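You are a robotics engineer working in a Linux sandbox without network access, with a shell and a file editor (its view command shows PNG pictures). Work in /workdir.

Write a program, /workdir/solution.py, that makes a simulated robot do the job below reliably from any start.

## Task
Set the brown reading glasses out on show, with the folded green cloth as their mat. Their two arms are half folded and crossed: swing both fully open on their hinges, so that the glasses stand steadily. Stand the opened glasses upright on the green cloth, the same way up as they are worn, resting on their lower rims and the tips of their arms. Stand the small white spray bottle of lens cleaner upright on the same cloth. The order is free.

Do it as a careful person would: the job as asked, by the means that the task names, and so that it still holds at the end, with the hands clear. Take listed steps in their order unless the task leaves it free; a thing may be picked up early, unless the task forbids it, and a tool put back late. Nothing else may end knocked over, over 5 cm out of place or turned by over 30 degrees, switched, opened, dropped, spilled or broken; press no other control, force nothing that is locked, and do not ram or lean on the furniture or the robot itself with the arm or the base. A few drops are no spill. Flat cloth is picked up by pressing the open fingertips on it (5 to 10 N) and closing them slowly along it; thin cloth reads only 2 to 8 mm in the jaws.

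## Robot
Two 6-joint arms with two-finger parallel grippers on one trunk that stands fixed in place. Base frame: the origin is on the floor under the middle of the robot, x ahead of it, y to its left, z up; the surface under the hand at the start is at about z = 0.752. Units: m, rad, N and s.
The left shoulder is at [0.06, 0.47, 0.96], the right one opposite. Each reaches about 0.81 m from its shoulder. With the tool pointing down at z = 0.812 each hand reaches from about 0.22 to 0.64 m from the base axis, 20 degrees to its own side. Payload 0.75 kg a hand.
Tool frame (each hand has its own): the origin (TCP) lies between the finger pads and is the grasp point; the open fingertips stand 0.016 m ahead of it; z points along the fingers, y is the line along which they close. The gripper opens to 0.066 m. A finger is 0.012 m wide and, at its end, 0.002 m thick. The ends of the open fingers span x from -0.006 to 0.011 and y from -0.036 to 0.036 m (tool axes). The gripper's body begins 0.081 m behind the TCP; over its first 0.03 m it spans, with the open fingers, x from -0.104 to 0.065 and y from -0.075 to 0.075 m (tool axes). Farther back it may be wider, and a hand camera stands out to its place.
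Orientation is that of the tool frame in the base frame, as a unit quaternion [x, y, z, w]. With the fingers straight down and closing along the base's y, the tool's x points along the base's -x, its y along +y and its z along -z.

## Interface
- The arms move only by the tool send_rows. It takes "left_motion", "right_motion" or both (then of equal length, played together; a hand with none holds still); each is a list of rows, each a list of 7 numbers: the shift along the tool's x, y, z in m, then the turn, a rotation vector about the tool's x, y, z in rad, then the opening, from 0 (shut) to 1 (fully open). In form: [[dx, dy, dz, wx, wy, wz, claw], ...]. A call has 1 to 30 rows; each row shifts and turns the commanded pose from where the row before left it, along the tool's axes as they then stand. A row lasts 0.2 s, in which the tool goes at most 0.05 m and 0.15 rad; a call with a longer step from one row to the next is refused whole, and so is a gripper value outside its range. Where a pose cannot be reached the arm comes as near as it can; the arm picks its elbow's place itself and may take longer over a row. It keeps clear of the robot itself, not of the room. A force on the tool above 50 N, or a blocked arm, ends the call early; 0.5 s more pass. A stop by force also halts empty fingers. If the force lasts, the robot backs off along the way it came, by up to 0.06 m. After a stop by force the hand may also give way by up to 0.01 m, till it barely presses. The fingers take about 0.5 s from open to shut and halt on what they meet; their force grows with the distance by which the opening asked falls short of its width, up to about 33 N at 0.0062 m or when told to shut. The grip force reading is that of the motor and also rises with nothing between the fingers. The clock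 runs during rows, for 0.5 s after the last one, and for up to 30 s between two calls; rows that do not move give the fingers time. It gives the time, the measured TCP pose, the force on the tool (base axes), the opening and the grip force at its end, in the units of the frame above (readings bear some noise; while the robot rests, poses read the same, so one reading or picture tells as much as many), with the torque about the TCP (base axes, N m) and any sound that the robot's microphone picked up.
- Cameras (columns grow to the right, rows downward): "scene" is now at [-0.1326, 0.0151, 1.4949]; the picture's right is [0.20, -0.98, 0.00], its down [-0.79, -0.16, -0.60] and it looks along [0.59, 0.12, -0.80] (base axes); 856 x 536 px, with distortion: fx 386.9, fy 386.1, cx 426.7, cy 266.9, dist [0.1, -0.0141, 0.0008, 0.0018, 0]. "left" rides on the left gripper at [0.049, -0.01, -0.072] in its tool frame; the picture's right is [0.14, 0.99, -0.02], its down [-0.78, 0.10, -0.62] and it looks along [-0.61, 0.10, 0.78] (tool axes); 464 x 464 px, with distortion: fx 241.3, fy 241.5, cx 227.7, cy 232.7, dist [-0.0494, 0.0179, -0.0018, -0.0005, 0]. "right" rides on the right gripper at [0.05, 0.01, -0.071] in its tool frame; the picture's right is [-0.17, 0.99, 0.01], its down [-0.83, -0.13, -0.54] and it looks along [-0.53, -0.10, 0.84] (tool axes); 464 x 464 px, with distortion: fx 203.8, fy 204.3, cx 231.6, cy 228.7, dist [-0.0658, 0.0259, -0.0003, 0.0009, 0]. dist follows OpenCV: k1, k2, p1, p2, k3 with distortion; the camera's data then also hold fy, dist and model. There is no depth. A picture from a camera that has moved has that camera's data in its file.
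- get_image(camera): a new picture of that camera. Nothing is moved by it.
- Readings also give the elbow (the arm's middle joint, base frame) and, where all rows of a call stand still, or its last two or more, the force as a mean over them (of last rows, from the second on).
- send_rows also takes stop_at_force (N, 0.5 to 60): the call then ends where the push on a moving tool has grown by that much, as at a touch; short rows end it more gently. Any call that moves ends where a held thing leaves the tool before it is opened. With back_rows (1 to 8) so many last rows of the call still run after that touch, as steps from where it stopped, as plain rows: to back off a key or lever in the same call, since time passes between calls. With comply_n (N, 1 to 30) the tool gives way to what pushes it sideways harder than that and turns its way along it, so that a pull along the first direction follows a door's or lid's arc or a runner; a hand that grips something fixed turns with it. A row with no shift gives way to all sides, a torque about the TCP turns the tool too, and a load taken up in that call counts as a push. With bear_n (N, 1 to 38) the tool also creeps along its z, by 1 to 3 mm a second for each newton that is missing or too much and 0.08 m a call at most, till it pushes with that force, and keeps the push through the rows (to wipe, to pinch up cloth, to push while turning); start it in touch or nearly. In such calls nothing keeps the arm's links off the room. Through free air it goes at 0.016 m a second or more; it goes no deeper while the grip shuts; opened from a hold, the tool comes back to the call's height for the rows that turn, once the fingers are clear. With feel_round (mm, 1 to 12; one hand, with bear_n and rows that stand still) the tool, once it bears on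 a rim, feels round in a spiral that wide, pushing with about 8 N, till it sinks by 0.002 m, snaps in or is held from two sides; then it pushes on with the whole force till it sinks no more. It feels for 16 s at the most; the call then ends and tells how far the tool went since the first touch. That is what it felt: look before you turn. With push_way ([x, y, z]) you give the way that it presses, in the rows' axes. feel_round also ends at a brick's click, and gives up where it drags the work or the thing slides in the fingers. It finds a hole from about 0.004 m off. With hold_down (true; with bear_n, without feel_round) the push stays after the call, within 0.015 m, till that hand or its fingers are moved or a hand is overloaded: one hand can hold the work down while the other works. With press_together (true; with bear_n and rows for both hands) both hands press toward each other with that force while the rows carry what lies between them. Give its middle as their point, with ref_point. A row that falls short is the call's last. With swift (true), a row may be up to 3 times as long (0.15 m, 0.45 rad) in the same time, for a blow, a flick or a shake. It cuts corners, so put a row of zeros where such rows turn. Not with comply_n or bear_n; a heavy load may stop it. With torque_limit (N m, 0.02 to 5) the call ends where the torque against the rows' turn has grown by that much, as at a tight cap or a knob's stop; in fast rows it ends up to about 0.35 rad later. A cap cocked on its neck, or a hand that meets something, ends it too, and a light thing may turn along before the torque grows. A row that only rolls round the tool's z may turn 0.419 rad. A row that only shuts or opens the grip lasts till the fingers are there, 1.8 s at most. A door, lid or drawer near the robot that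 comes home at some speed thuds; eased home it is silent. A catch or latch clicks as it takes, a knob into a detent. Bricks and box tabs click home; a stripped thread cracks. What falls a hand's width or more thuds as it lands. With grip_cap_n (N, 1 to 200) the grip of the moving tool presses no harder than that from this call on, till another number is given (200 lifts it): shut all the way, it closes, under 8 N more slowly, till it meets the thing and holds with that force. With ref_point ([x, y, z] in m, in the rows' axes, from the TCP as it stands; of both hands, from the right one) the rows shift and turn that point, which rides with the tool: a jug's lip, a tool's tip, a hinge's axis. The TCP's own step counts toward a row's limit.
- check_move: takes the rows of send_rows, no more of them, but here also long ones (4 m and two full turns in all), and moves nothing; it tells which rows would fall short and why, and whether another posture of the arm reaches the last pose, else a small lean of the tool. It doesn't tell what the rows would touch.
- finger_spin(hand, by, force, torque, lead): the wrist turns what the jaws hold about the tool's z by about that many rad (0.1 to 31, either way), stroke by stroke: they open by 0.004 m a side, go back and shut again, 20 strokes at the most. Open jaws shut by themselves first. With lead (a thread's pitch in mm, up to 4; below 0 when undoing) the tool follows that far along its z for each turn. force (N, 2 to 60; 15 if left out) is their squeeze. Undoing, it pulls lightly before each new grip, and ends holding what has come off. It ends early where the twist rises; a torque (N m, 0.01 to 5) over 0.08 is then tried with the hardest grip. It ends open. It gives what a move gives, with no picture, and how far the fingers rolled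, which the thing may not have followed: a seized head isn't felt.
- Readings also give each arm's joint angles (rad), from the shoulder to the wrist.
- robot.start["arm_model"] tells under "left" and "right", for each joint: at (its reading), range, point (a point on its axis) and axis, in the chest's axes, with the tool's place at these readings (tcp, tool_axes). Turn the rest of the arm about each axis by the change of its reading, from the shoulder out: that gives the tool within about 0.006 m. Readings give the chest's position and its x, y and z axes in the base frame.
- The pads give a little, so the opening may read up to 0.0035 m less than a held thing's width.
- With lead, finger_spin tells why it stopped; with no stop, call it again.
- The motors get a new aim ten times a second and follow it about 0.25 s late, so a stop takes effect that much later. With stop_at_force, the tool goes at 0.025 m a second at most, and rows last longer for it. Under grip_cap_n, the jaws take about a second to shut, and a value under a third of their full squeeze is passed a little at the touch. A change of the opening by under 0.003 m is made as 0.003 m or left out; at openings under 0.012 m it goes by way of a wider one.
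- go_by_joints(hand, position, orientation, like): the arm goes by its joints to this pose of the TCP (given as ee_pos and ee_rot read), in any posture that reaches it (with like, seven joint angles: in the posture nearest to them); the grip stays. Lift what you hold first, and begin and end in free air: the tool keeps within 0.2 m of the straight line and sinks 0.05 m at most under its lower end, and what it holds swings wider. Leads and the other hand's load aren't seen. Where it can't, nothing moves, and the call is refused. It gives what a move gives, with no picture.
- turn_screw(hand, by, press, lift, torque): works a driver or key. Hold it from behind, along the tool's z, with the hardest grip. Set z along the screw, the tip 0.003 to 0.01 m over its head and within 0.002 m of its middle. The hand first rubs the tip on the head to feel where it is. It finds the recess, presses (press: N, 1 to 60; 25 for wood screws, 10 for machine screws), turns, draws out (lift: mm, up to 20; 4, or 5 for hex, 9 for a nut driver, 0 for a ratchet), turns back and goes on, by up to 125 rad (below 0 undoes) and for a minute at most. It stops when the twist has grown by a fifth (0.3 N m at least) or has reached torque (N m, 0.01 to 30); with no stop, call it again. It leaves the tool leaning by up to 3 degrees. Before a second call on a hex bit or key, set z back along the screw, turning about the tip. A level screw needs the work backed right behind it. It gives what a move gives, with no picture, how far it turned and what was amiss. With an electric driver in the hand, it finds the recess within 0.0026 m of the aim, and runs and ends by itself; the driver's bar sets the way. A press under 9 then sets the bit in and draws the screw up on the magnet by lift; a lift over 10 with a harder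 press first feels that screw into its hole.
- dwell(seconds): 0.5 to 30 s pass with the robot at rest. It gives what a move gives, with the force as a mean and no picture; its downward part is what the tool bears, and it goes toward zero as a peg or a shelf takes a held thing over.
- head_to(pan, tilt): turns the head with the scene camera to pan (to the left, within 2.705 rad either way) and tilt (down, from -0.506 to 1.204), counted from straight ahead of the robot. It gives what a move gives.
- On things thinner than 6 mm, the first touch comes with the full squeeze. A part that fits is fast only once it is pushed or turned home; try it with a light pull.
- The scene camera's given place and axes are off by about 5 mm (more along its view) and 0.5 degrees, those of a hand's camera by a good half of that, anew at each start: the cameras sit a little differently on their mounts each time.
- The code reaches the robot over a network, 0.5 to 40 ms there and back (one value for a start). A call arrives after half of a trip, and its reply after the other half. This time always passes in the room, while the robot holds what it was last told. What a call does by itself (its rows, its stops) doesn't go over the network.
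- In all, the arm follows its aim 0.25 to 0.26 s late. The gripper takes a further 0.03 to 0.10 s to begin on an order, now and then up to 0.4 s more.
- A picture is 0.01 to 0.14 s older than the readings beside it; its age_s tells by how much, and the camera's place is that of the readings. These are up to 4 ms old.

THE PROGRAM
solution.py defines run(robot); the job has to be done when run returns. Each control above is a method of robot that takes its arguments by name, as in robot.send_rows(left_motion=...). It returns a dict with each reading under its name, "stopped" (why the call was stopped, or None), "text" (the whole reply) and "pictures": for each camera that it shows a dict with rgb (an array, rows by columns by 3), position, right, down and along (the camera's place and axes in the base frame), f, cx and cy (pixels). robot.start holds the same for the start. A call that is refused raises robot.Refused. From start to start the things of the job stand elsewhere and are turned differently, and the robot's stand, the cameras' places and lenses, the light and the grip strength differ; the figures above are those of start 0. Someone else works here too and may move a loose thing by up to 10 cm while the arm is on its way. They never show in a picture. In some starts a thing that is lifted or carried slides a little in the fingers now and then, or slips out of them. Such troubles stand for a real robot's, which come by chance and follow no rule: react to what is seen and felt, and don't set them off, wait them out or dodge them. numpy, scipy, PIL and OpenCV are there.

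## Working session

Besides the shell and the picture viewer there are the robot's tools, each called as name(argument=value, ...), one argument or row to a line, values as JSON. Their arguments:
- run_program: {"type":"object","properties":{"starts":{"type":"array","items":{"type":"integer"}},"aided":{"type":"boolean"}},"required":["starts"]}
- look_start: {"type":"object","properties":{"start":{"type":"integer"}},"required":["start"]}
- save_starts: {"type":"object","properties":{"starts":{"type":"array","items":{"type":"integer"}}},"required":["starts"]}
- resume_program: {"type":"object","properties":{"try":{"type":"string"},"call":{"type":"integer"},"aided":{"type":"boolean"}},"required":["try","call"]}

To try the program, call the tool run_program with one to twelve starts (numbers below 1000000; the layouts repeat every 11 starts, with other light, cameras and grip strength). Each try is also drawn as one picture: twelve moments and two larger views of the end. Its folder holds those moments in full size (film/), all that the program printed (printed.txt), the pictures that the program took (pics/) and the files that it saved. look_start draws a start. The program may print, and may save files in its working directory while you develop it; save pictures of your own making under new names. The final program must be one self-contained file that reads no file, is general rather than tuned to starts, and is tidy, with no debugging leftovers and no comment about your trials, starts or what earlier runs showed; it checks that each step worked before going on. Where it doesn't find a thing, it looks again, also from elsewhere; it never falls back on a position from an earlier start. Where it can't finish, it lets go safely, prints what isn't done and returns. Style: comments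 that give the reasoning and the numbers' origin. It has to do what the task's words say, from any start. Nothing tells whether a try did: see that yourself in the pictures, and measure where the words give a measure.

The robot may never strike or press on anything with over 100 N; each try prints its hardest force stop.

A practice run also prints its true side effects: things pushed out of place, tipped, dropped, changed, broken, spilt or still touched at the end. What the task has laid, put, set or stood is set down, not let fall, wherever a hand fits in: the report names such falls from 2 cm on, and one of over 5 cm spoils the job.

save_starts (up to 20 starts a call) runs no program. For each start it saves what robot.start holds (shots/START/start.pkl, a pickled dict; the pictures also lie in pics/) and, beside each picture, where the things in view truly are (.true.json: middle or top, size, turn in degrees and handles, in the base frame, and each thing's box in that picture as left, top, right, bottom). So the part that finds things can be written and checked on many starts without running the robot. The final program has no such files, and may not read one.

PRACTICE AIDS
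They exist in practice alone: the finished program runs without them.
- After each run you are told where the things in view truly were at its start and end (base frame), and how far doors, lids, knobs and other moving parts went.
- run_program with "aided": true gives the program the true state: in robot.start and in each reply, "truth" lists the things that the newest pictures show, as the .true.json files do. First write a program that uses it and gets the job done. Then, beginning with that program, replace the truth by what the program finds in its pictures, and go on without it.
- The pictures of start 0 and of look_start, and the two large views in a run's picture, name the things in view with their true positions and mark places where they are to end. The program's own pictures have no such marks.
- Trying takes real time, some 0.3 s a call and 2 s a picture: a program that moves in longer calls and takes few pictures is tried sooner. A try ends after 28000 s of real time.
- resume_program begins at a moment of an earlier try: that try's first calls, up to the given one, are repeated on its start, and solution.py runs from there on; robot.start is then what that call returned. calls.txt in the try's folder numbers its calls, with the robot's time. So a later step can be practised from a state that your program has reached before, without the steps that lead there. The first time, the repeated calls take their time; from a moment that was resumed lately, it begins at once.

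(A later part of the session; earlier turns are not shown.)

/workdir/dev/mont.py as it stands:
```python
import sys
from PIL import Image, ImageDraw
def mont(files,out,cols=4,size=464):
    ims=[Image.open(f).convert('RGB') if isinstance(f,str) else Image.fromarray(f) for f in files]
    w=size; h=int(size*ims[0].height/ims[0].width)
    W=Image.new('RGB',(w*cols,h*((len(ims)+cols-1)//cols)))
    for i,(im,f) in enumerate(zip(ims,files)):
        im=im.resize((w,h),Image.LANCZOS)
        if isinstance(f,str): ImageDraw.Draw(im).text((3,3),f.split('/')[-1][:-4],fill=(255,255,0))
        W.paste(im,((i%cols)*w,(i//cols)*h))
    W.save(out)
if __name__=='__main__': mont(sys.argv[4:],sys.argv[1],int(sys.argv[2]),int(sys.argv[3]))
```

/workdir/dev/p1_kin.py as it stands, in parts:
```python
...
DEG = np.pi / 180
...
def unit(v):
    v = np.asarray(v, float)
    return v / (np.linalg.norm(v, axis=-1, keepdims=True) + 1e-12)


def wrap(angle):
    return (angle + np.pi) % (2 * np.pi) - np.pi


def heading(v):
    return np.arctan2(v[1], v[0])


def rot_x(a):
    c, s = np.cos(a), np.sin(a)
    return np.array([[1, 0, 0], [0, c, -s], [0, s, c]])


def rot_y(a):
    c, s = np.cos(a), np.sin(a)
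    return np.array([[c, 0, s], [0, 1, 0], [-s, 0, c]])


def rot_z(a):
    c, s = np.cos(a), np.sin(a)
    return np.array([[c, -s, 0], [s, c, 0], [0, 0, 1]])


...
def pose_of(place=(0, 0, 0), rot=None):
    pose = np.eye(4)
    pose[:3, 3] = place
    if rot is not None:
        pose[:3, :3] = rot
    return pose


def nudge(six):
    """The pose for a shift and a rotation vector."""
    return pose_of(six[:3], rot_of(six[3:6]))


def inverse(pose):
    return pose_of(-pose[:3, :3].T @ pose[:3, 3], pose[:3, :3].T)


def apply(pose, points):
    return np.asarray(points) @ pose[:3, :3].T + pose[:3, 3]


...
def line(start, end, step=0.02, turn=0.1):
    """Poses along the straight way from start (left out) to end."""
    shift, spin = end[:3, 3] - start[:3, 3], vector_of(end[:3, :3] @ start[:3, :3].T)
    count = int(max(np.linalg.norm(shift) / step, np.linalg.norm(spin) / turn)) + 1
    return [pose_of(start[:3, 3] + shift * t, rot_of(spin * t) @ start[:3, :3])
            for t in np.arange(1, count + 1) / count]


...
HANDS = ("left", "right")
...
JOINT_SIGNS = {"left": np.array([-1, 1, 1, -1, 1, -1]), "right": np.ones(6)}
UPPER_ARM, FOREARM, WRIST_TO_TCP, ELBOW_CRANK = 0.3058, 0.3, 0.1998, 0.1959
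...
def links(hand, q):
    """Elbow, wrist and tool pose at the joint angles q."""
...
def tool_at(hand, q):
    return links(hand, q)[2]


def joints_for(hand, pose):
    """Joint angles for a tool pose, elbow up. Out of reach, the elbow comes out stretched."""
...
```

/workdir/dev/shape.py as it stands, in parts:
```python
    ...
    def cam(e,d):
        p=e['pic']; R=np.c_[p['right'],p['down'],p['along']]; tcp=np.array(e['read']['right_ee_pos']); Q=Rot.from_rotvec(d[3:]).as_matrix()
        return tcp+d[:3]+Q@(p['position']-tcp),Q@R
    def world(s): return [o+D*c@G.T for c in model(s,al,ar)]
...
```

View /workdir/v/a.png

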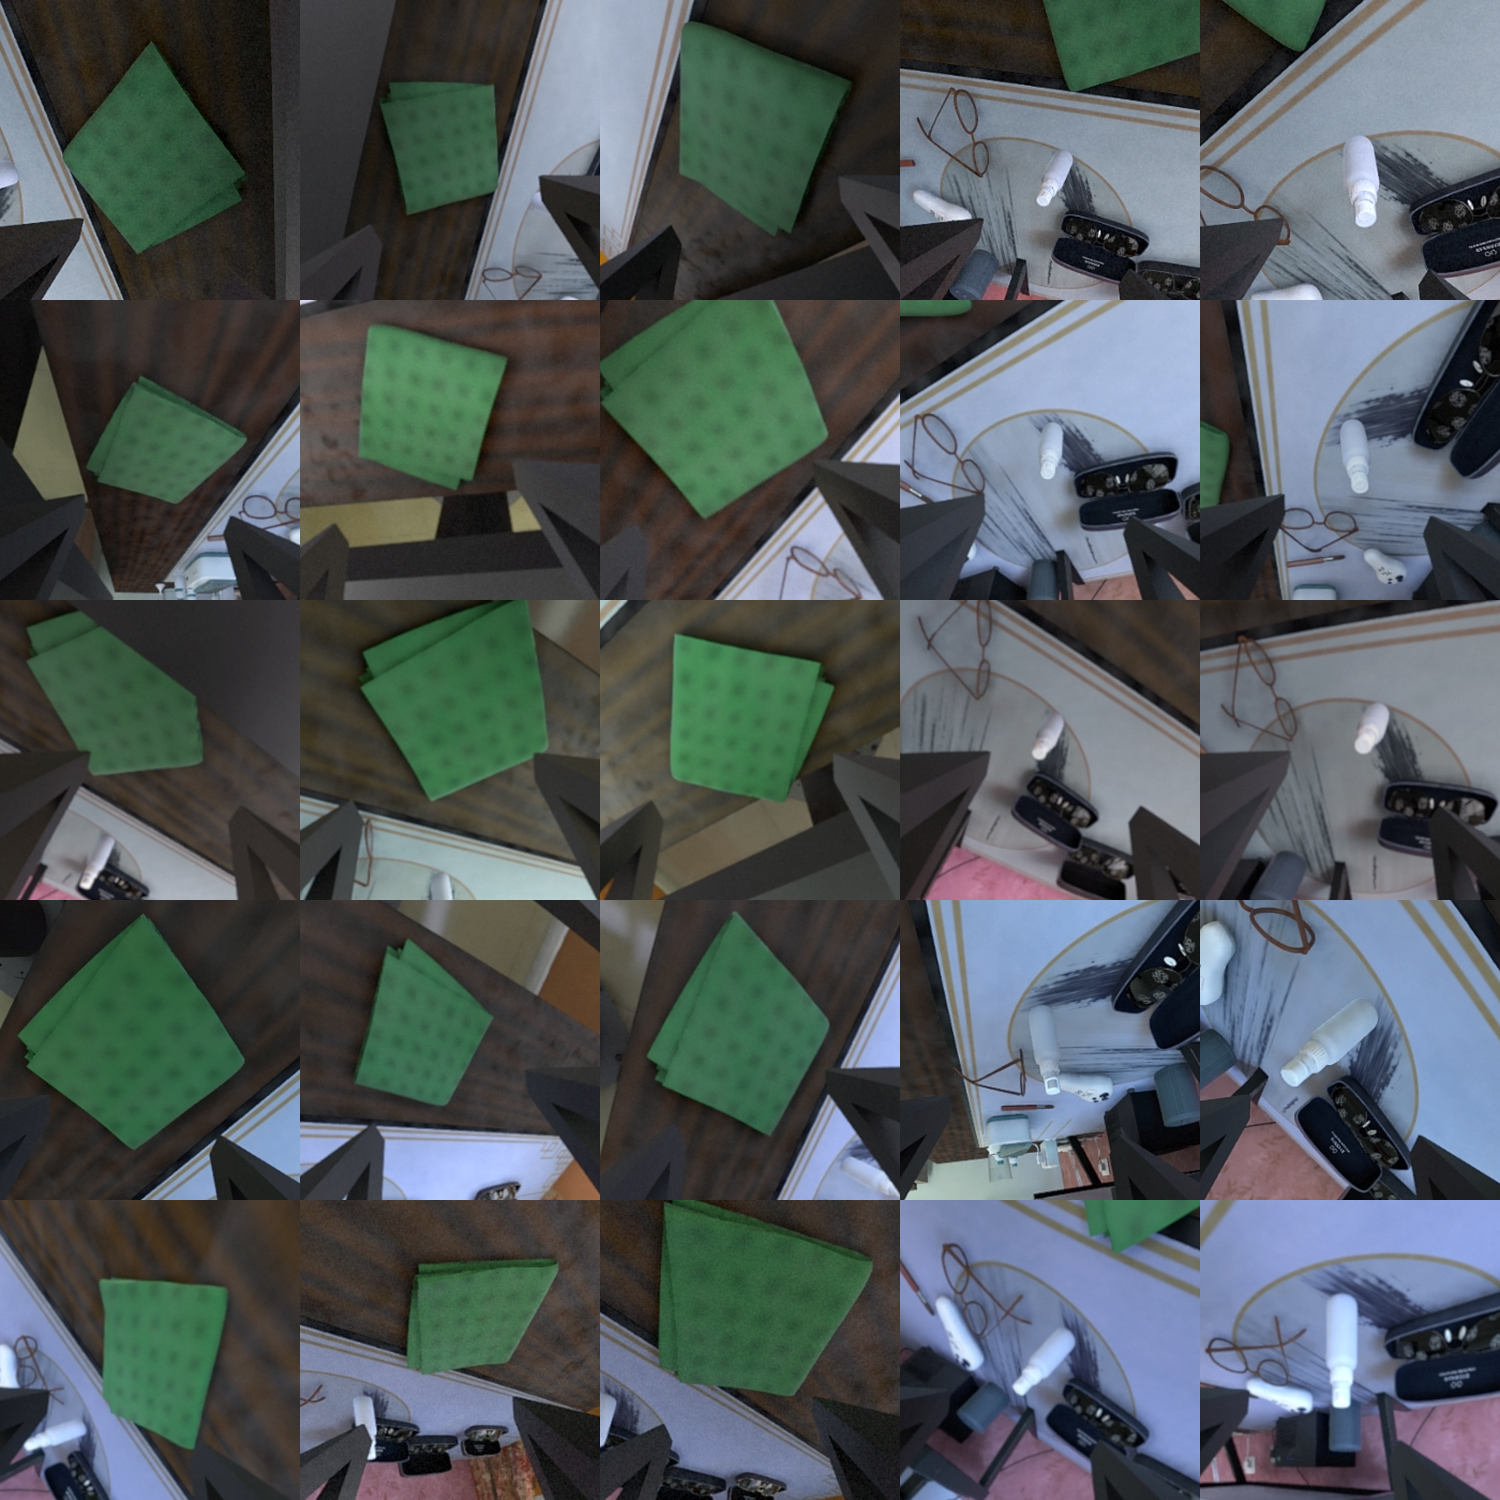

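```bash
cd /workdir; cat > dev/p2_body.py <<'EOF'

def finger_corners(gap):
    """Corners of the two wedge-shaped fingers in tool axes, as the hand cameras show them."""
    sections = [(0.017, -0.007, 0.008, 0.003), (-0.055, -0.022, 0.022, 0.036)]  # z, x, x, thickness
    return [np.array([[x, side * (gap / 2 + y), z] for z, low, high, thick in sections
                      for x in (low, high) for y in (0, thick)]) for side in (1, -1)]


def hand_balls(pose, gap):
    """Balls (x, y, z, radius) that cover a hand: fingers, rail, camera, bracket and wrist."""
    balls = [[0, side * (gap / 2 + y), z, r] for y, z, r in
             ((0.001, 0.007, 0.009), (0.006, -0.018, 0.015), (0.014, -0.052, 0.024)) for side in (1, -1)]
    balls += [[0, y, -0.098, 0.036] for y in (-0.046, -0.016, 0.016, 0.046)]
    balls += [[0.05, 0, -0.08, 0.024], [-0.078, 0, -0.105, 0.034], [-0.045, 0, -0.14, 0.03],
              [0, 0, -0.15, 0.04], [0, 0, -0.2, 0.045]]
    balls = np.array(balls)
    balls[:, :3] = apply(pose, balls[:, :3])
    return balls


FINGER_BALLS = 6  # the first so many of the balls are the fingers'


def arm_balls(hand, q, gap):
    """Balls that cover a hand and its forearm."""
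    elbow, wrist, pose = links(hand, q)
    forearm = [[*(wrist + (elbow - wrist) * t), 0.045] for t in (0.2, 0.4, 0.6, 0.8, 1.0)]
    return np.vstack([hand_balls(pose, gap), forearm])


def ball_gap(a, b):
    """The least distance between two sets of balls."""
    if len(a) == 0 or len(b) == 0:
        return np.inf
    return (np.linalg.norm(a[:, None, :3] - b[None, :, :3], axis=2) - a[:, None, 3] - b[None, :, 3]).min()

EOF
cat > dev/p3_see.py <<'EOF'

# ---------------------------------------------------------------- pictures

PLATFORM_EDGE, PLATFORM_TOP = 0.18, 0.835  # the robot's own plate, from the scene pictures
BINS = 8  # line directions told apart in the evidence maps


def blur(image, sigma):
    return cv2.GaussianBlur(image, (0, 0), sigma)


def slid(image, du, dv):
    """The image as read at an offset of (du, dv) pixels."""
    return cv2.warpAffine(image, np.float32([[1, 0, du], [0, 1, dv]]), image.shape[1::-1],
                          flags=cv2.INTER_LINEAR | cv2.WARP_INVERSE_MAP, borderMode=cv2.BORDER_REPLICATE)


def flanks(image, distance):
    """For each line direction: the image read on either side of the line."""
    for angle in np.arange(BINS) * np.pi / BINS:
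        du, dv = -np.sin(angle) * distance, np.cos(angle) * distance
        yield slid(image, du, dv), slid(image, -du, -dv)


def squashed(maps, half):
    """Keep what is line-like, not spot-like, and scale it to 0..1 (0.5 at `half`)."""
    maps = np.maximum(np.array(maps), 0)
    maps = np.maximum(maps - 0.5 * np.roll(maps, BINS // 2, axis=0), 0)
    return maps / (maps + np.float32(half))


class View:
    """An undistorted picture, with the state of the arms when it was taken."""

    def __init__(self, camera, picture, joints, tools, gaps):
        self.camera, self.joints, self.tools, self.gaps = camera, joints, tools, gaps
        self.focal = np.array([picture["f"], picture.get("fy", picture["f"])])
        self.middle = np.array([picture["cx"], picture["cy"]])
        matrix = np.array([[self.focal[0], 0, self.middle[0]], [0, self.focal[1], self.middle[1]], [0, 0, 1]])
        rgb = np.ascontiguousarray(picture["rgb"])
        self.height, self.width = rgb.shape[:2]
        u, v = cv2.initUndistortRectifyMap(matrix, np.array(picture.get("dist", np.zeros(5)), float), None,
                                           matrix, (self.width, self.height), cv2.CV_32FC1)
        self.rgb = cv2.remap(rgb, u, v, cv2.INTER_CUBIC, borderMode=cv2.BORDER_REPLICATE)
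        # In logarithms, brightness and colour cast drop out of differences; 12 tames the grain in the dark.
        self.log = np.log(self.rgb.astype(np.float32) + 12)
        axes = np.column_stack([picture["right"], picture["down"], picture["along"]])
        self.given = pose_of(picture["position"], Rotation.from_matrix(axes).as_matrix())
        self.clear = ((u > 2) & (v > 2) & (u < self.width - 3) & (v < self.height - 3)).astype(np.uint8)
        self.clear[[0, -1]] = self.clear[:, [0, -1]] = 0

    def pixels(self, points):
        """Pixels of points given in the camera's axes."""
        return points[..., :2] / np.maximum(points[..., 2:], 0.005) * self.focal + self.middle

    def cells(self, pixels):
        """Row and column indices; what is outside the picture falls on its blank border."""
        return (np.clip(pixels[..., 1] + 0.5, 0, self.height - 1).astype(int),
                np.clip(pixels[..., 0] + 0.5, 0, self.width - 1).astype(int))

    def on_level(self, eye, pixels, height):
        """Where the rays of these pixels meet a level plane."""
        rays = np.column_stack([(pixels - self.middle) / self.focal, np.ones(len(pixels))]) @ eye[:3, :3].T
        return eye[:3, 3] + rays * ((height - eye[2, 3]) / np.minimum(rays[:, 2:], -1e-3))

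    def mask_robot(self, eye, true_joints):
        """Blank out what the robot's own fingers, arms and plate hide."""
        def blank(points):
            cv2.fillConvexPoly(self.clear, cv2.convexHull(self.pixels(points).round().astype(np.int32)), 0)

        for hand in HANDS:
            own = hand == self.camera
            to_camera = (inverse(self.given) @ self.tools[hand] if own
                         else inverse(eye) @ tool_at(hand, true_joints[hand]))
            for corners in finger_corners(self.gaps[hand]):
                blank(apply(to_camera, corners))
            if not own:
                balls = arm_balls(hand, true_joints[hand], self.gaps[hand])[FINGER_BALLS:]
                for centre, radius in zip(apply(inverse(eye), balls[:, :3]), balls[:, 3]):
                    if centre[2] > radius:
                        cv2.circle(self.clear, tuple(int(c) for c in self.pixels(centre)),
                                   int(radius / centre[2] * self.focal[0]), 0, -1)
        if eye[2, 3] > PLATFORM_TOP:
            grid = np.indices((self.width, self.height)).T.reshape(-1, 2)
            hidden = self.on_level(eye, grid, PLATFORM_TOP)[:, 0] < PLATFORM_EDGE + 0.005
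            self.clear[hidden.reshape(self.clear.shape)] = 0


# ---------------------------------------------------------------- the things' shapes
# A thing's state is x, y, z of its foot, yaw, pitch, roll, size, and for the glasses the
# two fold angles. Outlines are in the thing's own axes and were triangulated from hand
# camera pictures. Each gives points, their tangents and the number of their part.

def strokes(*curves):
    """Join polylines, each given with its part's number, into one outline."""
    return (np.vstack([c for c, _ in curves]), np.vstack([unit(np.gradient(c, axis=0)) for c, _ in curves]),
            np.concatenate([np.full(len(c), part) for c, part in curves]))


def state_pose(state):
    return pose_of(state[:3], rot_z(state[3]) @ rot_y(state[4]) @ rot_x(state[5]))


def pose_state(pose, near):
    """Place and angles of a pose, each angle within half a turn of those of the state `near`."""
    m = pose[:3, :3]
    angles = np.array([np.arctan2(m[1, 0], m[0, 0]), -np.arcsin(np.clip(m[2, 0], -1, 1)),
                       np.arctan2(m[2, 1], m[2, 2])])
    return np.r_[pose[:3, 3], near[3:6] + wrap(angles - near[3:6])]


class Shape:
    def bent(self, states, points, parts):
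        return points[None]

    def placed(self, states, points, parts):
        """Outline points in the base frame, for each of many states."""
        turns = Rotation.from_euler("ZYX", states[:, 3:6]).as_matrix() * states[:, 6, None, None]
        return self.bent(states, points, parts) @ turns.transpose(0, 2, 1) + states[:, None, :3]


class Glasses(Shape):
    """The unit is the distance of the hinges; x runs to the left hinge, y back along the arms.

    Parts: 0 the front, 1 the left arm, 2 the right arm. A fold of 0 is fully open."""
    name = "glasses"
    HINGE = np.array([0.5, -0.3, 0.231])
    BRIDGE = np.array([0.0, -0.372, 0.24])
    SIDES = {1: 1, 2: -1}
    # Along an arm from its hinge: length, inward curve and drop.
    ARM = np.array([[0, 0, 0], [0.42, 0, 0.021], [0.65, 0.003, 0.036], [0.73, 0.007, 0.05],
                    [0.8, 0.011, 0.073], [0.86, 0.015, 0.108], [0.92, 0.02, 0.157], [0.99, 0.028, 0.215]])

    def arm_points(self, part, lengths):
        """Points of an open arm at these lengths from its hinge."""
        inward, drop = (np.interp(lengths, self.ARM[:, 0], self.ARM[:, k]) for k in (1, 2))
        return (self.HINGE + np.column_stack([-inward, lengths, -drop])) * [self.SIDES[part], 1, 1]

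    def outline(self, eye=None):
        t = np.linspace(0, 2 * np.pi, 28, endpoint=False)
        r = 1 - 0.031 * np.sin(2 * t) - 0.009 * np.cos(3 * t) + 0.04 * np.sin(3 * t) - 0.018 * np.cos(4 * t)
        x, z = 0.1984 * r * np.cos(t), 0.1585 * r * np.sin(t)
        rim = np.column_stack([0.269 + x, -0.358 + 0.085 * x + 0.04 * z, 0.1727 + z])
        u = np.linspace(-1, 1, 4)
        bridge = np.column_stack([0.05 * u, -0.38 + 0.006 * u * u, 0.245 - 0.013 * u * u])
        lengths = np.linspace(0.04, 0.98, 30)
        return strokes((rim, 0), (rim * [-1, 1, 1], 0), (bridge, 0),
                       (self.arm_points(1, lengths), 1), (self.arm_points(2, lengths), 2))

    def bent(self, states, points, parts):
        side = np.array([0, 1, -1])[parts]
        angle = np.column_stack([np.zeros(len(states)), states[:, 7], -states[:, 8]])
        cos, sin = np.cos(angle)[:, parts], np.sin(angle)[:, parts]
        x, y = points[:, 0] - side * self.HINGE[0], points[:, 1] - self.HINGE[1]
        return np.stack([cos * x - sin * y + side * self.HINGE[0], sin * x + cos * y + self.HINGE[1],
                         np.broadcast_to(points[:, 2], cos.shape)], axis=-1)

    def evidence(self, view, pixels_per_m):
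        """Thin lines that are redder (and rather darker) than both their sides."""
        width = np.clip(0.003 * pixels_per_m, 1, 7)  # the wire is about 3 mm thick
        brown = blur(view.log[..., 0] - 1.15 * view.log[..., 1], 0.55 + 0.17 * width)
        return squashed([brown - (a + b) / 2 - 0.3 * abs(a - b) for a, b in flanks(brown, 1.3 + width)], 0.08)


class Bottle(Shape):
    """Round about z, in m at size 1. Parts: 0 and 1 the two sides, 2 the ends."""
    name = "bottle"
    # Height and radius up the body and shoulder, the pump's collar and the cap.
    PROFILES = ([(0.004, 0.016), (0.056, 0.016), (0.062, 0.0148), (0.067, 0.012)],
                [(0.074, 0.0117), (0.084, 0.0117)], [(0.09, 0.0092), (0.108, 0.0088)])
    RADIUS, HEIGHT = 0.016, 0.11

    def outline(self, eye):
        toward = heading(eye)
        curves = []
        for part, side in enumerate((1, -1)):
            for profile in map(np.array, self.PROFILES):
                z = np.linspace(profile[0, 0], profile[-1, 0], int(np.ptp(profile[:, 0]) / 0.003) + 1)
                r = np.interp(z, *profile.T)
                # The angle round the axis at which the line of sight grazes the surface.
                graze = (r + np.gradient(r, z) * (eye[2] - z)) / np.hypot(eye[0], eye[1])
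                keep = abs(graze) < 0.7
                angle = toward + side * np.arccos(np.clip(graze, -1, 1))
                if keep.sum() > 1:
                    curves.append((np.column_stack([r * np.cos(angle), r * np.sin(angle), z])[keep], part))
        for z, r, facing, count in ((0.0012, 0.0152, eye[2] < 0, 10), (0.1095, 0.0084, eye[2] > self.HEIGHT, 7)):
            angle = toward + np.pi * facing + np.linspace(-1.2, 1.2, count)
            curves.append((np.column_stack([r * np.cos(angle), r * np.sin(angle), np.full(count, z)]), 2))
        return strokes(*curves)

    def evidence(self, view, pixels_per_m):
        """Edges of brightness or tint: in shadow the bottle is no lighter than the desk mat."""
        light = blur(view.log.mean(axis=2), 0.8)
        tint = blur(view.log[..., 2] - view.log[..., :2].mean(axis=2), 1.2)
        return squashed([np.hypot(a - b, 1.5 * (c - d))
                         for (a, b), (c, d) in zip(flanks(light, 1.0), flanks(tint, 1.3))], 0.06)


class Cloth(Shape):
    """In m at size 1, with y along its longer side. All of its outline is part 0."""
    name = "cloth"
    CORNERS = np.array([[x, y, z] for z in (0.002, 0.016) for x, y in ((.074,.083),(-.074,.083),(-.074,-.083),(.074,-.083))])

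    def outline(self, eye):
        shadow = (self.CORNERS[:, :2] - eye[:2]) / (eye[2] - self.CORNERS[:, 2:])
        hull = self.CORNERS[cv2.convexHull(shadow.astype(np.float32), returnPoints=False).ravel()]
        return strokes(*[(a + (b - a) * np.linspace(0.06, 0.94, 20)[:, None], 0)
                         for a, b in zip(hull, np.roll(hull, 1, axis=0)) if np.linalg.norm(b - a) > 0.06])

    @staticmethod
    def greenness(view):
        return blur(view.log[..., 1] - np.maximum(view.log[..., 0], view.log[..., 2]), 0.8)

    def evidence(self, view, pixels_per_m):
        rgb = blur(view.rgb.astype(np.float32), 0.8)
        green = np.clip((rgb[..., 1] - np.maximum(rgb[..., 0], rgb[..., 2])), -5, None)
        return squashed([abs(a - b) for a, b in flanks(green, 1.5)], 8)


GLASSES, BOTTLE, CLOTH = Glasses(), Bottle(), Cloth()


# ---------------------------------------------------------------- fitting a shape to a picture

class Fit:
    """A state that explains a picture, and how well it does."""

    def __init__(self, state, free, information, parts, seen, strength):
        self.state, self.free, self.information = state, free, information
        self.parts, self.seen, self.strength = parts, seen, strength

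    def share_seen(self, part=None):
        return self.seen.mean() if part is None else self.seen[self.parts == part].mean()

    def support(self, part=None):
        """Mean evidence (0..1) on the visible outline."""
        chosen = self.seen if part is None else self.seen & (self.parts == part)
        return self.strength[chosen].sum() / (chosen.sum() + 2)


class Matcher:
    """Lays the outline of one shape on one picture, as seen from the camera pose `eye`."""

    def __init__(self, shape, view, eye, distance):
        self.shape, self.view, self.eye = shape, view, eye
        self.maps = shape.evidence(view, view.focal[0] / distance) * view.clear
        self.softened = {}
        self.random = np.random.default_rng(0)

    def soft(self, level):
        """Evidence spread by `level` pixels, less its surroundings so that clutter earns nothing."""
        if level not in self.softened:
            disc = cv2.getStructuringElement(cv2.MORPH_ELLIPSE, (2 * int(0.6 * level) + 1,) * 2)
            maps = np.array([blur(cv2.dilate(m * m, disc), 0.6 * level) for m in self.maps])
            self.softened[level] = (maps - 0.7 * blur(maps.mean(axis=0), 2 + level)) * self.view.clear
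        return self.softened[level]

    def outline(self, state, every=1):
        eye = apply(inverse(state_pose(state)), self.eye[:3, 3]) / state[6]
        return tuple(a[::every] for a in self.shape.outline(eye))

    def drawn(self, states, outline):
        """Pixels of the outline and its directions there, for each of many states."""
        points, tangents, parts = outline
        both = self.shape.placed(states, np.vstack([points, points + 1e-3 * tangents]), np.tile(parts, 2))
        pixels, ahead = np.split(self.view.pixels(apply(inverse(self.eye), both)), 2, axis=1)
        return pixels, ahead - pixels

    @staticmethod
    def bins(directions):
        return np.rint(np.arctan2(directions[..., 1], directions[..., 0]) * BINS / np.pi).astype(int) % BINS

    def scores(self, states, outline, level):
        scores = []
        for batch in np.array_split(states, len(states) // 3000 + 1):
            pixels, directions = self.drawn(batch, outline)
            scores.append(self.soft(level)[(self.bins(directions), *self.view.cells(pixels))].mean(axis=1))
        return np.concatenate(scores)

    def slopes(self, state, outline):
        """Pixels, unit directions, and the pixels' derivatives by the state."""
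        pixels, directions = self.drawn(state + 1e-5 * np.eye(len(state) + 1, len(state), -1), outline)
        return pixels[0], unit(directions[0]), (pixels[1:] - pixels[0]).transpose(1, 2, 0) / 1e-5

    def climb(self, mean, cov, crowd=2500):
        """The best state within the expected scatter: keep the best guesses and scatter them ever less."""
        outline = self.outline(mean, every=2)
        slopes = self.slopes(mean, outline)[2]
        metric = np.einsum("pik,pil->kl", slopes, slopes) / len(slopes)
        scatter = np.sqrt(np.trace(metric @ cov))  # in pixels
        states = mean + self.draw(1.5 * cov, crowd)
        states[0] = mean
        for level in [n for n in (8, 5, 5, 3, 3, 2, 2, 1) if n <= max(3, scatter / 2)]:
            best = states[np.argsort(-self.scores(states, outline, level))[:crowd // 80]]
            step = np.linalg.inv(np.linalg.inv(cov) * 4 + metric * 8 / level ** 2)
            states = np.vstack([best, np.repeat(best, 20, axis=0) + self.draw(step, 20 * len(best))])
        return best[0]

    def draw(self, cov, count):
        return self.random.standard_normal((count, len(cov))) @ np.linalg.cholesky(cov).T

    def peaks(self, pixels, directions, reach):
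        """Offset and strength of the best evidence across the outline at each of its points."""
        normals = directions[:, ::-1] * [-1, 1]
        steps = np.arange(-reach, reach + 0.01, 0.25)
        grid = (pixels[:, None] + normals[:, None] * steps[:, None]).astype(np.float32)
        profiles = np.array([cv2.remap(m, grid, None, cv2.INTER_CUBIC) for m in self.maps])
        profiles = profiles[self.bins(directions), np.arange(len(pixels))]
        best = (profiles * np.exp(-0.2 * (steps / reach) ** 4)).argmax(axis=1)
        inner = (best > 0) & (best < len(steps) - 1)
        return normals, steps[best], np.maximum(profiles[np.arange(len(best)), best], 0) * inner

    def refine(self, state, mean, cov):
        """Robust least squares on the distances across the outline, held by the expectation."""
        prior = np.linalg.inv(cov)
        clear = cv2.erode(self.view.clear, np.ones((5, 5), np.uint8))
        for reach in (4, 3, 3, 2.5, 2.5, 2.5):
            outline = self.outline(state)
            pixels, directions, slopes = self.slopes(state, outline)
            normals, offsets, strength = self.peaks(pixels, directions, reach)
            seen = clear[self.view.cells(pixels)] > 0
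            near = 1 / (1 + (offsets / (0.4 * reach)) ** 2)
            # Neighbouring points err together, so each counts as if it were only good to 1.3 pixels.
            weights = seen * near * np.minimum(strength / 0.6, 1) ** 2 / 1.3 ** 2
            across = np.einsum("pi,pik->pk", normals, slopes)
            information = across.T @ (weights[:, None] * across)
            free = information @ state + across.T @ (weights * offsets)
            state = np.linalg.solve(information + prior, free + prior @ mean)
        return Fit(state, free, information, outline[2], seen, strength * np.exp(-(offsets / 1.5) ** 4))

    def fit(self, mean, cov, crowd=2500):
        return self.refine(self.climb(mean, cov, crowd), mean, cov)


# ---------------------------------------------------------------- what the robot believes

class Belief:
    """One Kalman filter over the things, the desk's height and the robot's own errors.

    The joints' true angles differ from their readings by offsets and by sag, and the cameras
    sit a little off their given places. Every outline that is fitted tells about all of these,
    so the arms calibrate themselves as they look. A held thing is kept relative to its hand."""

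    def __init__(self):
        self.x, self.cov, self.at = np.zeros(0), np.zeros((0, 0)), {}
        self.holder = {}
        self.reset("desk", [0.75], [0.05])  # about 0.752, give or take 8 percent
        self.reset("view", np.zeros(6), np.ones(6))
        self.reset("scene camera", np.zeros(6), [0.004, 0.004, 0.008] + [0.45 * DEG] * 3)
        for hand in HANDS:
            self.reset(hand, np.zeros(9), np.array([1.2, 1.5, 2, 3, 3, 3, 0.7, 0.7, 0.7]) * DEG)
            self.reset(hand + " camera", np.zeros(6), [0.002, 0.002, 0.003] + [0.3 * DEG] * 3)

    def __getitem__(self, name):
        return self.x[self.at[name]].copy()

    def __contains__(self, name):
        return name in self.at

    def sigma(self, name):
        return np.sqrt(np.diag(self.cov)[self.at[name]])

    def reset(self, name, mean, sigma, which=slice(None)):
        """Start (some of) a block's numbers afresh."""
        if name not in self.at:
            self.at[name] = np.arange(len(self.x), len(self.x) + len(mean))
            self.x, self.cov = np.r_[self.x, mean], block_diag(self.cov, np.eye(len(mean)))
        index = self.at[name][which]
        self.cov[index, :] = self.cov[:, index] = 0
        self.x[index], self.cov[index, index] = mean, np.square(sigma)

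    def loosen(self, name, sigma):
        """Allow for an unknown change of a block's first numbers."""
        index = self.at[name][:len(sigma)]
        self.cov[index, index] += np.square(sigma)

    def linear(self, function, x):
        """Value and derivatives of a function of the filter's numbers."""
        value = np.atleast_1d(function(x))
        return value, np.column_stack([(function(x + step) - value) / 1e-6 for step in 1e-6 * np.eye(len(x))])

    def learn(self, function, information, free):
        """Take in a measurement of function(x), given as information matrix and vector."""
        x = self.x
        for _ in range(3):
            value, slopes = self.linear(function, x)
            spread = self.cov @ slopes.T
            gain = spread @ np.linalg.inv(np.eye(len(value)) + information @ slopes @ spread)
            x = self.x + gain @ (free - information @ (value + slopes @ (self.x - x)))
        cov = self.cov - gain @ information @ spread.T
        self.x, self.cov = x, (cov + cov.T) / 2

    def learn_zero(self, function, sigma):
        self.learn(function, np.diag(1 / np.square(sigma)), np.zeros(len(sigma)))

    def true_joints(self, hand, q, x=None):
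        errors = (self.x if x is None else x)[self.at[hand]]
        # Sag grows with the level lever of what hangs beyond shoulder, elbow and wrist.
        upper, fore = np.sin(q[1] + ELBOW_CRANK), np.sin(q[1] + q[2])
        tool = np.sin(q[1] + q[2]) * np.cos(q[4]) + np.cos(q[1] + q[2]) * np.sin(q[4]) * np.cos(q[3])
        sag = errors[6:] * [upper - 0.7, fore - 1 + tool / 3, tool]
        return q + errors[:6] + [0, sag[0], sag[1], 0, sag[2], 0]

    def correction(self, hand, q, x=None):
        """What turns a pose that is read at the joint angles q into the true one."""
        return tool_at(hand, self.true_joints(hand, q, x)) @ inverse(tool_at(hand, q))

    def eye(self, view, x=None):
        """The true pose of a picture's camera."""
        x = self.x if x is None else x
        eye = view.given @ nudge(x[self.at[view.camera + " camera"]] + x[self.at["view"]])
        return self.correction(view.camera, view.joints[view.camera], x) @ eye if view.camera in HANDS else eye

    def pose(self, name, arms, x=None):
        """A thing's pose, with the arms as they stand in `arms` (a view or the robot)."""
        pose = state_pose((self.x if x is None else x)[self.at[name]])
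        if name in self.holder:
            hand, undo = self.holder[name]
            pose = self.correction(hand, arms.joints[hand], x) @ arms.tools[hand] @ undo @ pose
        return pose

    def hand_over(self, name, arms, hand):
        """From now on the thing rides with this hand, or (None) stays where it is."""
        index, pose = self.at[name][:6], self.pose(name, arms)
        near = pose_state(pose, self[name])
        undo = None if hand is None else inverse(arms.tools[hand])

        def rewritten(x):
            pose = self.pose(name, arms, x)
            if hand is not None:
                pose = inverse(self.correction(hand, arms.joints[hand], x)) @ pose
            x = x.copy()
            x[index] = pose_state(pose, near)
            return x

        self.x, slopes = self.linear(rewritten, self.x)
        self.cov = slopes @ self.cov @ slopes.T
        self.holder.pop(name, None)
        if hand is not None:
            self.holder[name] = hand, undo

    def begin(self, view):
        """Open a new picture. Play in the joints puts each one a little off the calibration."""
        shift, turn = (0.001, 0.3 * DEG) if view.camera in HANDS else (0.0003, 0.03 * DEG)
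        self.reset("view", np.zeros(6), [shift] * 3 + [turn] * 3)
        view.mask_robot(self.eye(view), {hand: self.true_joints(hand, view.joints[hand]) for hand in HANDS})

    def apparent(self, name, view):
        """The function that gives a thing's state as it seems from where the camera is now believed to be."""
        eye = self.eye(view)
        near = pose_state(self.pose(name, view), self[name])
        return lambda x: np.r_[pose_state(eye @ inverse(self.eye(view, x)) @ self.pose(name, view, x), near),
                               x[self.at[name][6:]]]

    def expect(self, name, view):
        mean, slopes = self.linear(self.apparent(name, view), self.x)
        return mean, slopes @ self.cov @ slopes.T + 1e-10 * np.eye(len(mean))

    def match(self, shape, view):
        """Fit a thing near where it is expected."""
        mean, cov = self.expect(shape.name, view)
        eye = self.eye(view)
        fit = Matcher(shape, view, eye, np.linalg.norm(mean[:3] - eye[:3, 3])).fit(mean, cov)
        fit.surprise = np.sqrt((fit.state - mean) @ np.linalg.solve(cov, fit.state - mean))
        return fit

    def accept(self, shape, view, fit):
        self.learn(self.apparent(shape.name, view), fit.information, fit.free)

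EOF
cat > dev/off.py <<'EOF'
import sys,pickle,glob,time,os; sys.path.insert(0,'dev')
from mont import mont
for f in ('p1_kin','p2_body','p3_see','p4_find'):
    if os.path.exists(f'dev/{f}.py'): exec(compile(open(f'dev/{f}.py').read(),f'dev/{f}.py','exec'))
np.set_printoptions(precision=1,suppress=True,linewidth=200)
def mkview(e):
    r=e['read']
    return View(e['cam'],e['pic'],{h:np.delete(r[h+'_joint angles'],2)*JOINT_SIGNS[h] for h in HANDS},{h:pose_of(r[h+'_ee_pos'],Rotation.from_quat(r[h+'_ee_rot']).as_matrix()) for h in HANDS},{h:r[h+'_finger_gap'] for h in HANDS})
def true_state(T,name):
    if name=='glasses':
        l,r=T['reading glasses left temple'],T['reading glasses right temple']
        a,b=np.array(l['pivot']),np.array(r['pivot']); D=(np.linalg.norm(a-b)+T['reading glasses']['size'][0]*.954)/2; X=unit(a-b); Z=np.array(l['axis']); Z=unit(Z-X*(Z@X))
        R=np.c_[X,np.cross(Z,X),Z]@rot_x(1.4*DEG)
        return np.r_[pose_state(pose_of((a+b)/2-R@[0,-.3,.231]*D,R),np.zeros(6)),D,l['now']*DEG,r['now']*DEG]
    if name=='bottle':
        b=T['spray bottle']; return np.r_[b['centre'][:2],b['foot_top_z'][0],0,0,0,b['size'][2]/.083]
    c=T['folded cleaning cloth']; k=np.array(c['corners'])[:,:2]; e1=(k[1]-k[0]+k[2]-k[3])/2; e2=(k[2]-k[1]+k[3]-k[0])/2
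    if np.linalg.norm(e1)>np.linalg.norm(e2): e1,e2=e2,e1
    s=(np.linalg.norm(e1)+np.linalg.norm(e2))/(.1486+.167)
    return np.r_[k.mean(0),c['centre'][2]-.01*s,heading(e1),0,0,s]
def fmt(d): 
    d=np.array(d); d[3:6]=wrap(d[3:6]); return np.r_[d[:3]*1e3,d[3:6]/DEG,d[6]*(1e3 if len(d)>7 else 100),d[7:]/DEG]
def overlay(view,eye,items,crop=None,size=360):
    im=(255*(view.rgb/255.)**.7).astype('uint8'); im[view.clear==0]=im[view.clear==0]//2+np.uint8([0,0,60]); Z=3
    im=cv2.resize(im,None,fx=Z,fy=Z,interpolation=cv2.INTER_CUBIC); allp=[]
    for shape,st,col in items:
        o=shape.outline(apply(inverse(state_pose(st)),eye[:3,3])/st[6]); px=view.pixels(apply(inverse(eye),shape.placed(st[None],o[0],o[2])[0])); allp.append(px)
        rad=max(1,int(np.ptp(px,axis=0).max()/70+.5))
        for u in np.clip(px,-9,2000): cv2.circle(im,tuple(int(a) for a in np.round(u*Z+1)),min(rad,3),col,-1)
    p=np.clip(np.vstack(allp),0,[view.width,view.height])*Z; c=(p.min(0)+p.max(0))/2; h=max(np.ptp(p,axis=0).max()*.62,40) if crop is None else crop*Z
    return cv2.resize(cv2.getRectSubPix(im,(int(2*h),int(2*h)),tuple(map(float,c))),(size,size),interpolation=cv2.INTER_AREA)
SH={'glasses':GLASSES,'bottle':BOTTLE,'cloth':CLOTH}
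EOF
cat > dev/t3.py <<'EOF'
exec(open('dev/off.py').read())
ims=[]; out=[]
for f in sorted(glob.glob('runs/003*/log.pkl')):
    log,_=pickle.load(open(f,'rb')); B=Belief(); T=log[-1]['truth']
    B.reset('glasses',true_state(T,'glasses'),[.0005]*3+[.5*DEG]*3+[.0005,.5*DEG,.5*DEG])
    B.reset('bottle',true_state(T,'bottle'),[.0005]*3+[.1*DEG]*3+[.01])
    s=''
    for name in ('glasses','bottle'):
      for e in log:
        if e['tag'] not in(name,'aimed'): continue
        v=mkview(e); B.begin(v); t=time.time(); eye=B.eye(v); ft=B.match(SH[name],v)
        s+=f"{name[0]}{e['cam'][0]} {ft.support():.2f}/{ft.surprise:.1f} "
        if ft.support()<.45 or ft.surprise>4.5: ims.append(overlay(v,eye,[(SH[name],ft.state,(0,255,0))]))
        if ft.support()>.3 and ft.surprise<6: B.accept(SH[name],v,ft)
    print(f[9:16],s,round(time.time()-t,2))
    for h in HANDS: print('  ',B[h]/DEG,B[h+' camera']*np.r_[[1e3]*3,[1/DEG]*3])
    out.append((f,B.x,B.cov,B.at))
pickle.dump(out,open('dev/cal3.pkl','wb'))
mont(ims[:15],'v/a.png',5,300)
EOF
python3 dev/t3.py
```

```text
start20 gs 0.54/1.0 gl 0.69/0.6 gl 0.68/1.4 gl 0.61/0.8 gl 0.77/1.1 gr 0.68/0.8 gr 0.69/1.2 gr 0.65/1.2 gr 0.69/1.1 bs 0.66/1.6 bl 0.64/0.8 bl 0.64/0.8 br 0.72/1.1 br 0.60/1.3  0.1
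   [ 0.3 -0.   0.2 -0.8 -0.4  1.  -0.1  0.1 -0.2] [ 1.6 -0.5 -2.4  0.1  0.2  0.1]
   [ 0.6  0.1 -0.3 -1.2 -0.3 -1.4 -0.  -0.1 -0. ] [ 0.3  1.   2.5 -0.3 -0.1 -0.1]
start24 gs 0.66/1.3 gl 0.65/1.9 gl 0.70/0.8 gl 0.62/0.9 gl 0.63/1.1 gr 0.60/1.2 gr 0.66/1.3 gr 0.68/1.0 gr 0.67/1.1 bs 0.73/0.9 bl 0.64/1.3 bl 0.75/1.2 br 0.57/0.9 br 0.65/1.1  0.1
   [-0.6  0.1 -0.   1.9 -0.1  5.5  0.1  0.   0.2] [ 0.6  0.6 -2.3 -0.2 -0.1  0. ]
   [ 0.2  0.4 -0.6 -0.2  0.8  0.1 -0.3  0.1  0.1] [-2.8 -1.3 -0.4 -0.1 -0.   0. ]
start26 gs 0.54/0.6 gl 0.56/1.7 gl 0.69/3.6 gl 0.61/1.9 gl 0.53/0.8 gr 0.55/1.5 gr 0.66/1.5 gr 0.58/0.8 gr 0.65/0.9 bs 0.64/1.0 bl 0.62/0.8 bl 0.73/0.9 br 0.66/1.2 br 0.68/1.4  0.1
   [ 2.7  0.4 -1.  -6.6  2.3 -0.4 -0.1  0.1  0.1] [-0.1  0.1 -3.8 -0.1  0.2  0.2]
   [ 1.1  1.4 -1.7 -3.5  1.2 -1.5 -0.6 -0.1 -0.1] [ 0.3 -1.   4.2  0.1  0.   0. ]
start27 gs 0.57/1.9 gl 0.74/1.2 gl 0.72/0.6 gl 0.73/1.1 gl 0.74/0.5 gr 0.60/2.2 gr 0.62/1.0 gr 0.69/0.6 gr 0.70/0.8 bs 0.77/1.0 bl 0.58/0.8 bl 0.71/0.8 br 0.69/0.8 br 0.66/0.9  0.1
   [ 0.3  0.5 -0.7  0.1  1.6 -2.2 -0.1 -0.1 -0.1] [ 0.2  0.6  3.2 -0.1  0.1  0. ]
   [-1.4 -0.5  0.9  4.  -1.3  4.   0.4 -0.  -0.3] [-0.9  1.   1.7 -0.  -0.2 -0.1]
start29 gs 0.46/0.4 gr 0.56/1.2 gr 0.67/2.8 gr 0.68/1.2 gr 0.71/2.2 bs 0.83/1.1 bl 0.79/0.6 bl 0.80/1.3 br 0.84/2.8 br 0.78/0.8  0.1
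   [-0.2  0.   0.1  0.8 -0.3  0.9 -0.2 -0.  -0. ] [ 0.1  0.7  2.3 -0.1  0.1  0. ]
   [-0.3 -1.4  2.6  2.1 -4.3  0.8  0.8 -0.1 -1.2] [ 0.3  1.2 -1.5  0.3  0.2  0.1]
start9/ gs 0.49/1.9 gl 0.63/0.5 gl 0.65/0.8 gl 0.63/0.6 gl 0.69/0.8 gr 0.66/0.9 gr 0.68/1.1 gr 0.67/0.9 gr 0.72/0.8 bs 0.80/1.2 bl 0.79/0.7 bl 0.77/0.5 br 0.78/1.0 br 0.81/0.7  0.1
   [ 0.3  0.2 -0.1 -0.7 -0.3 -0.   0.  -0.  -0.1] [ 0.  -0.9 -1.9  0.1  0.1  0. ]
   [ 0.6  0.2 -0.3 -1.2 -0.5 -1.8  0.2 -0.1 -0.2] [-0.2  0.   1.4 -0.1 -0.  -0. ]Traceback (most recent call last):
  File "/workdir/dev/t3.py", line 19, in <module>
    mont(ims[:15],'v/a.png',5,300)
    ~~~~^^^^^^^^^^^^^^^^^^^^^^^^^^
  File "/workdir/dev/mont.py", line 5, in mont
    w=size; h=int(size*ims[0].height/ims[0].width)
                       ~~~^^^
IndexError: list index out of range
```

```bash
cd /workdir; cat > dev/t4.py <<'EOF'
exec(open('dev/off.py').read())
from scipy.ndimage import map_coordinates
ims=[]; ov=[]; V=[]
for f,x,cov,at in pickle.load(open('dev/cal3.pkl','rb')):
    log,moves=pickle.load(open(f,'rb')); B=Belief(); B.x,B.cov,B.at=x,cov,at; T=log[-1]['truth']; s=f[9:16]
    for i,h in enumerate(HANDS):
        q=joints_for(h,moves[i][1]); s+=str((tool_at(h,B.true_joints(h,q))-tool_at(h,q))[:3,3]*1e3)
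        q=np.array([q[0],.5,1.4,0,1.24,0]); s+=str((tool_at(h,B.true_joints(h,q))-tool_at(h,q))[:3,3]*1e3)+' | '
    c=true_state(T,'cloth'); print(s,round(c[2]-B['bottle'][2],4),round(c[6],3),round(c[3]/DEG))
    # carve the cloth
    g=np.stack(np.meshgrid(np.arange(-.1,.1,.001),np.arange(-.1,.1,.001),np.arange(0,.0241,.004),indexing='ij'),-1); W=apply(state_pose(c),g*c[6]); acc=np.zeros(g.shape[:3]); n=acc.copy()
    for e in log:
        if e['tag'] not in('cloth','aimed'): continue
        v=mkview(e); B.begin(v); eye=B.eye(v); ce=v.cells(v.pixels(apply(inverse(eye),W))); gr=CLOTH.greenness(v)
        acc+=v.clear[ce]*(gr[ce]>.15); n+=v.clear[ce]
    a=acc/np.maximum(n,1); ims.append(np.hstack([(a[:,::-1,k].T*255).astype('uint8') for k in range(7)]))
    for e in [e for e in log if e['tag']=='bottle'][1:2]:
        v=mkview(e); B.begin(v); eye=B.eye(v); ov.append(overlay(v,eye,[(BOTTLE,B.match(BOTTLE,v).state,(255,0,0))],size=280))
im=np.vstack(ims[:4]); im=np.dstack([im]*3)
v=mkview(log[3]); B.begin(v); a=(255*(v.rgb/255.)**.6).astype('uint8'); a[cv2.Canny(v.clear*255,50,100)>0]=(0,255,0)
v=mkview(dict(cam='scene',read=(d:=pickle.load(open('shots/4/start.pkl','rb'))),pic=d['pictures']['scene'])); Belief().begin(v); b=(255*(v.rgb/255.)**.6).astype('uint8'); b[cv2.Canny(v.clear*255,50,100)>0]=(0,255,0)
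row=np.zeros((330,1400,3),'uint8'); row[:,:464]=a[134:]; row[:,464:464+900]=cv2.resize(b[:220,:600],(900,330))
cv2.imwrite('v/a.png',np.vstack([im,np.hstack(ov[:5]),row])[...,::-1])
EOF
python3 dev/t4.py
```

```text
start20[ 0.  -0.5 -1. ][ 0.3 -0.  -0.9] | [1.  2.2 0.5][0.9 2.5 0.5] |  -0.0016 0.966 -153
start24[ 1.3  0.2 -0.1][ 1.1  0.1 -0.1] | [ 0.3  0.6 -0.1][-0.3  0.6 -0.1] |  -0.0021 0.922 -115
start26[-2.9  1.2  2.8][-1.5  2.3  2.3] | [ 6.  -0.4 -2.4][ 4.   0.3 -3.4] |  -0.0013 0.937 135
start27[ 1.1  3.9 -0.6][ 1.2  3.7 -0.8] | [-1.4  4.9 -0.1][-0.1  1.8  0.2] |  -0.0016 1.047 -102
start29[ 1.2 -0.4 -0.4][ 1.3  0.  -0.8] | [ 1.4  5.7 -2.4][ 1.9  4.4 -0.5] |  -0.0014 1.043 -149
start9/[ 0.5 -1.4 -1. ][ 0.6 -0.8 -1.2] | [1.5 2.7 0.4][ 1.   3.2 -0. ] |  -0.002 0.999 -153
```

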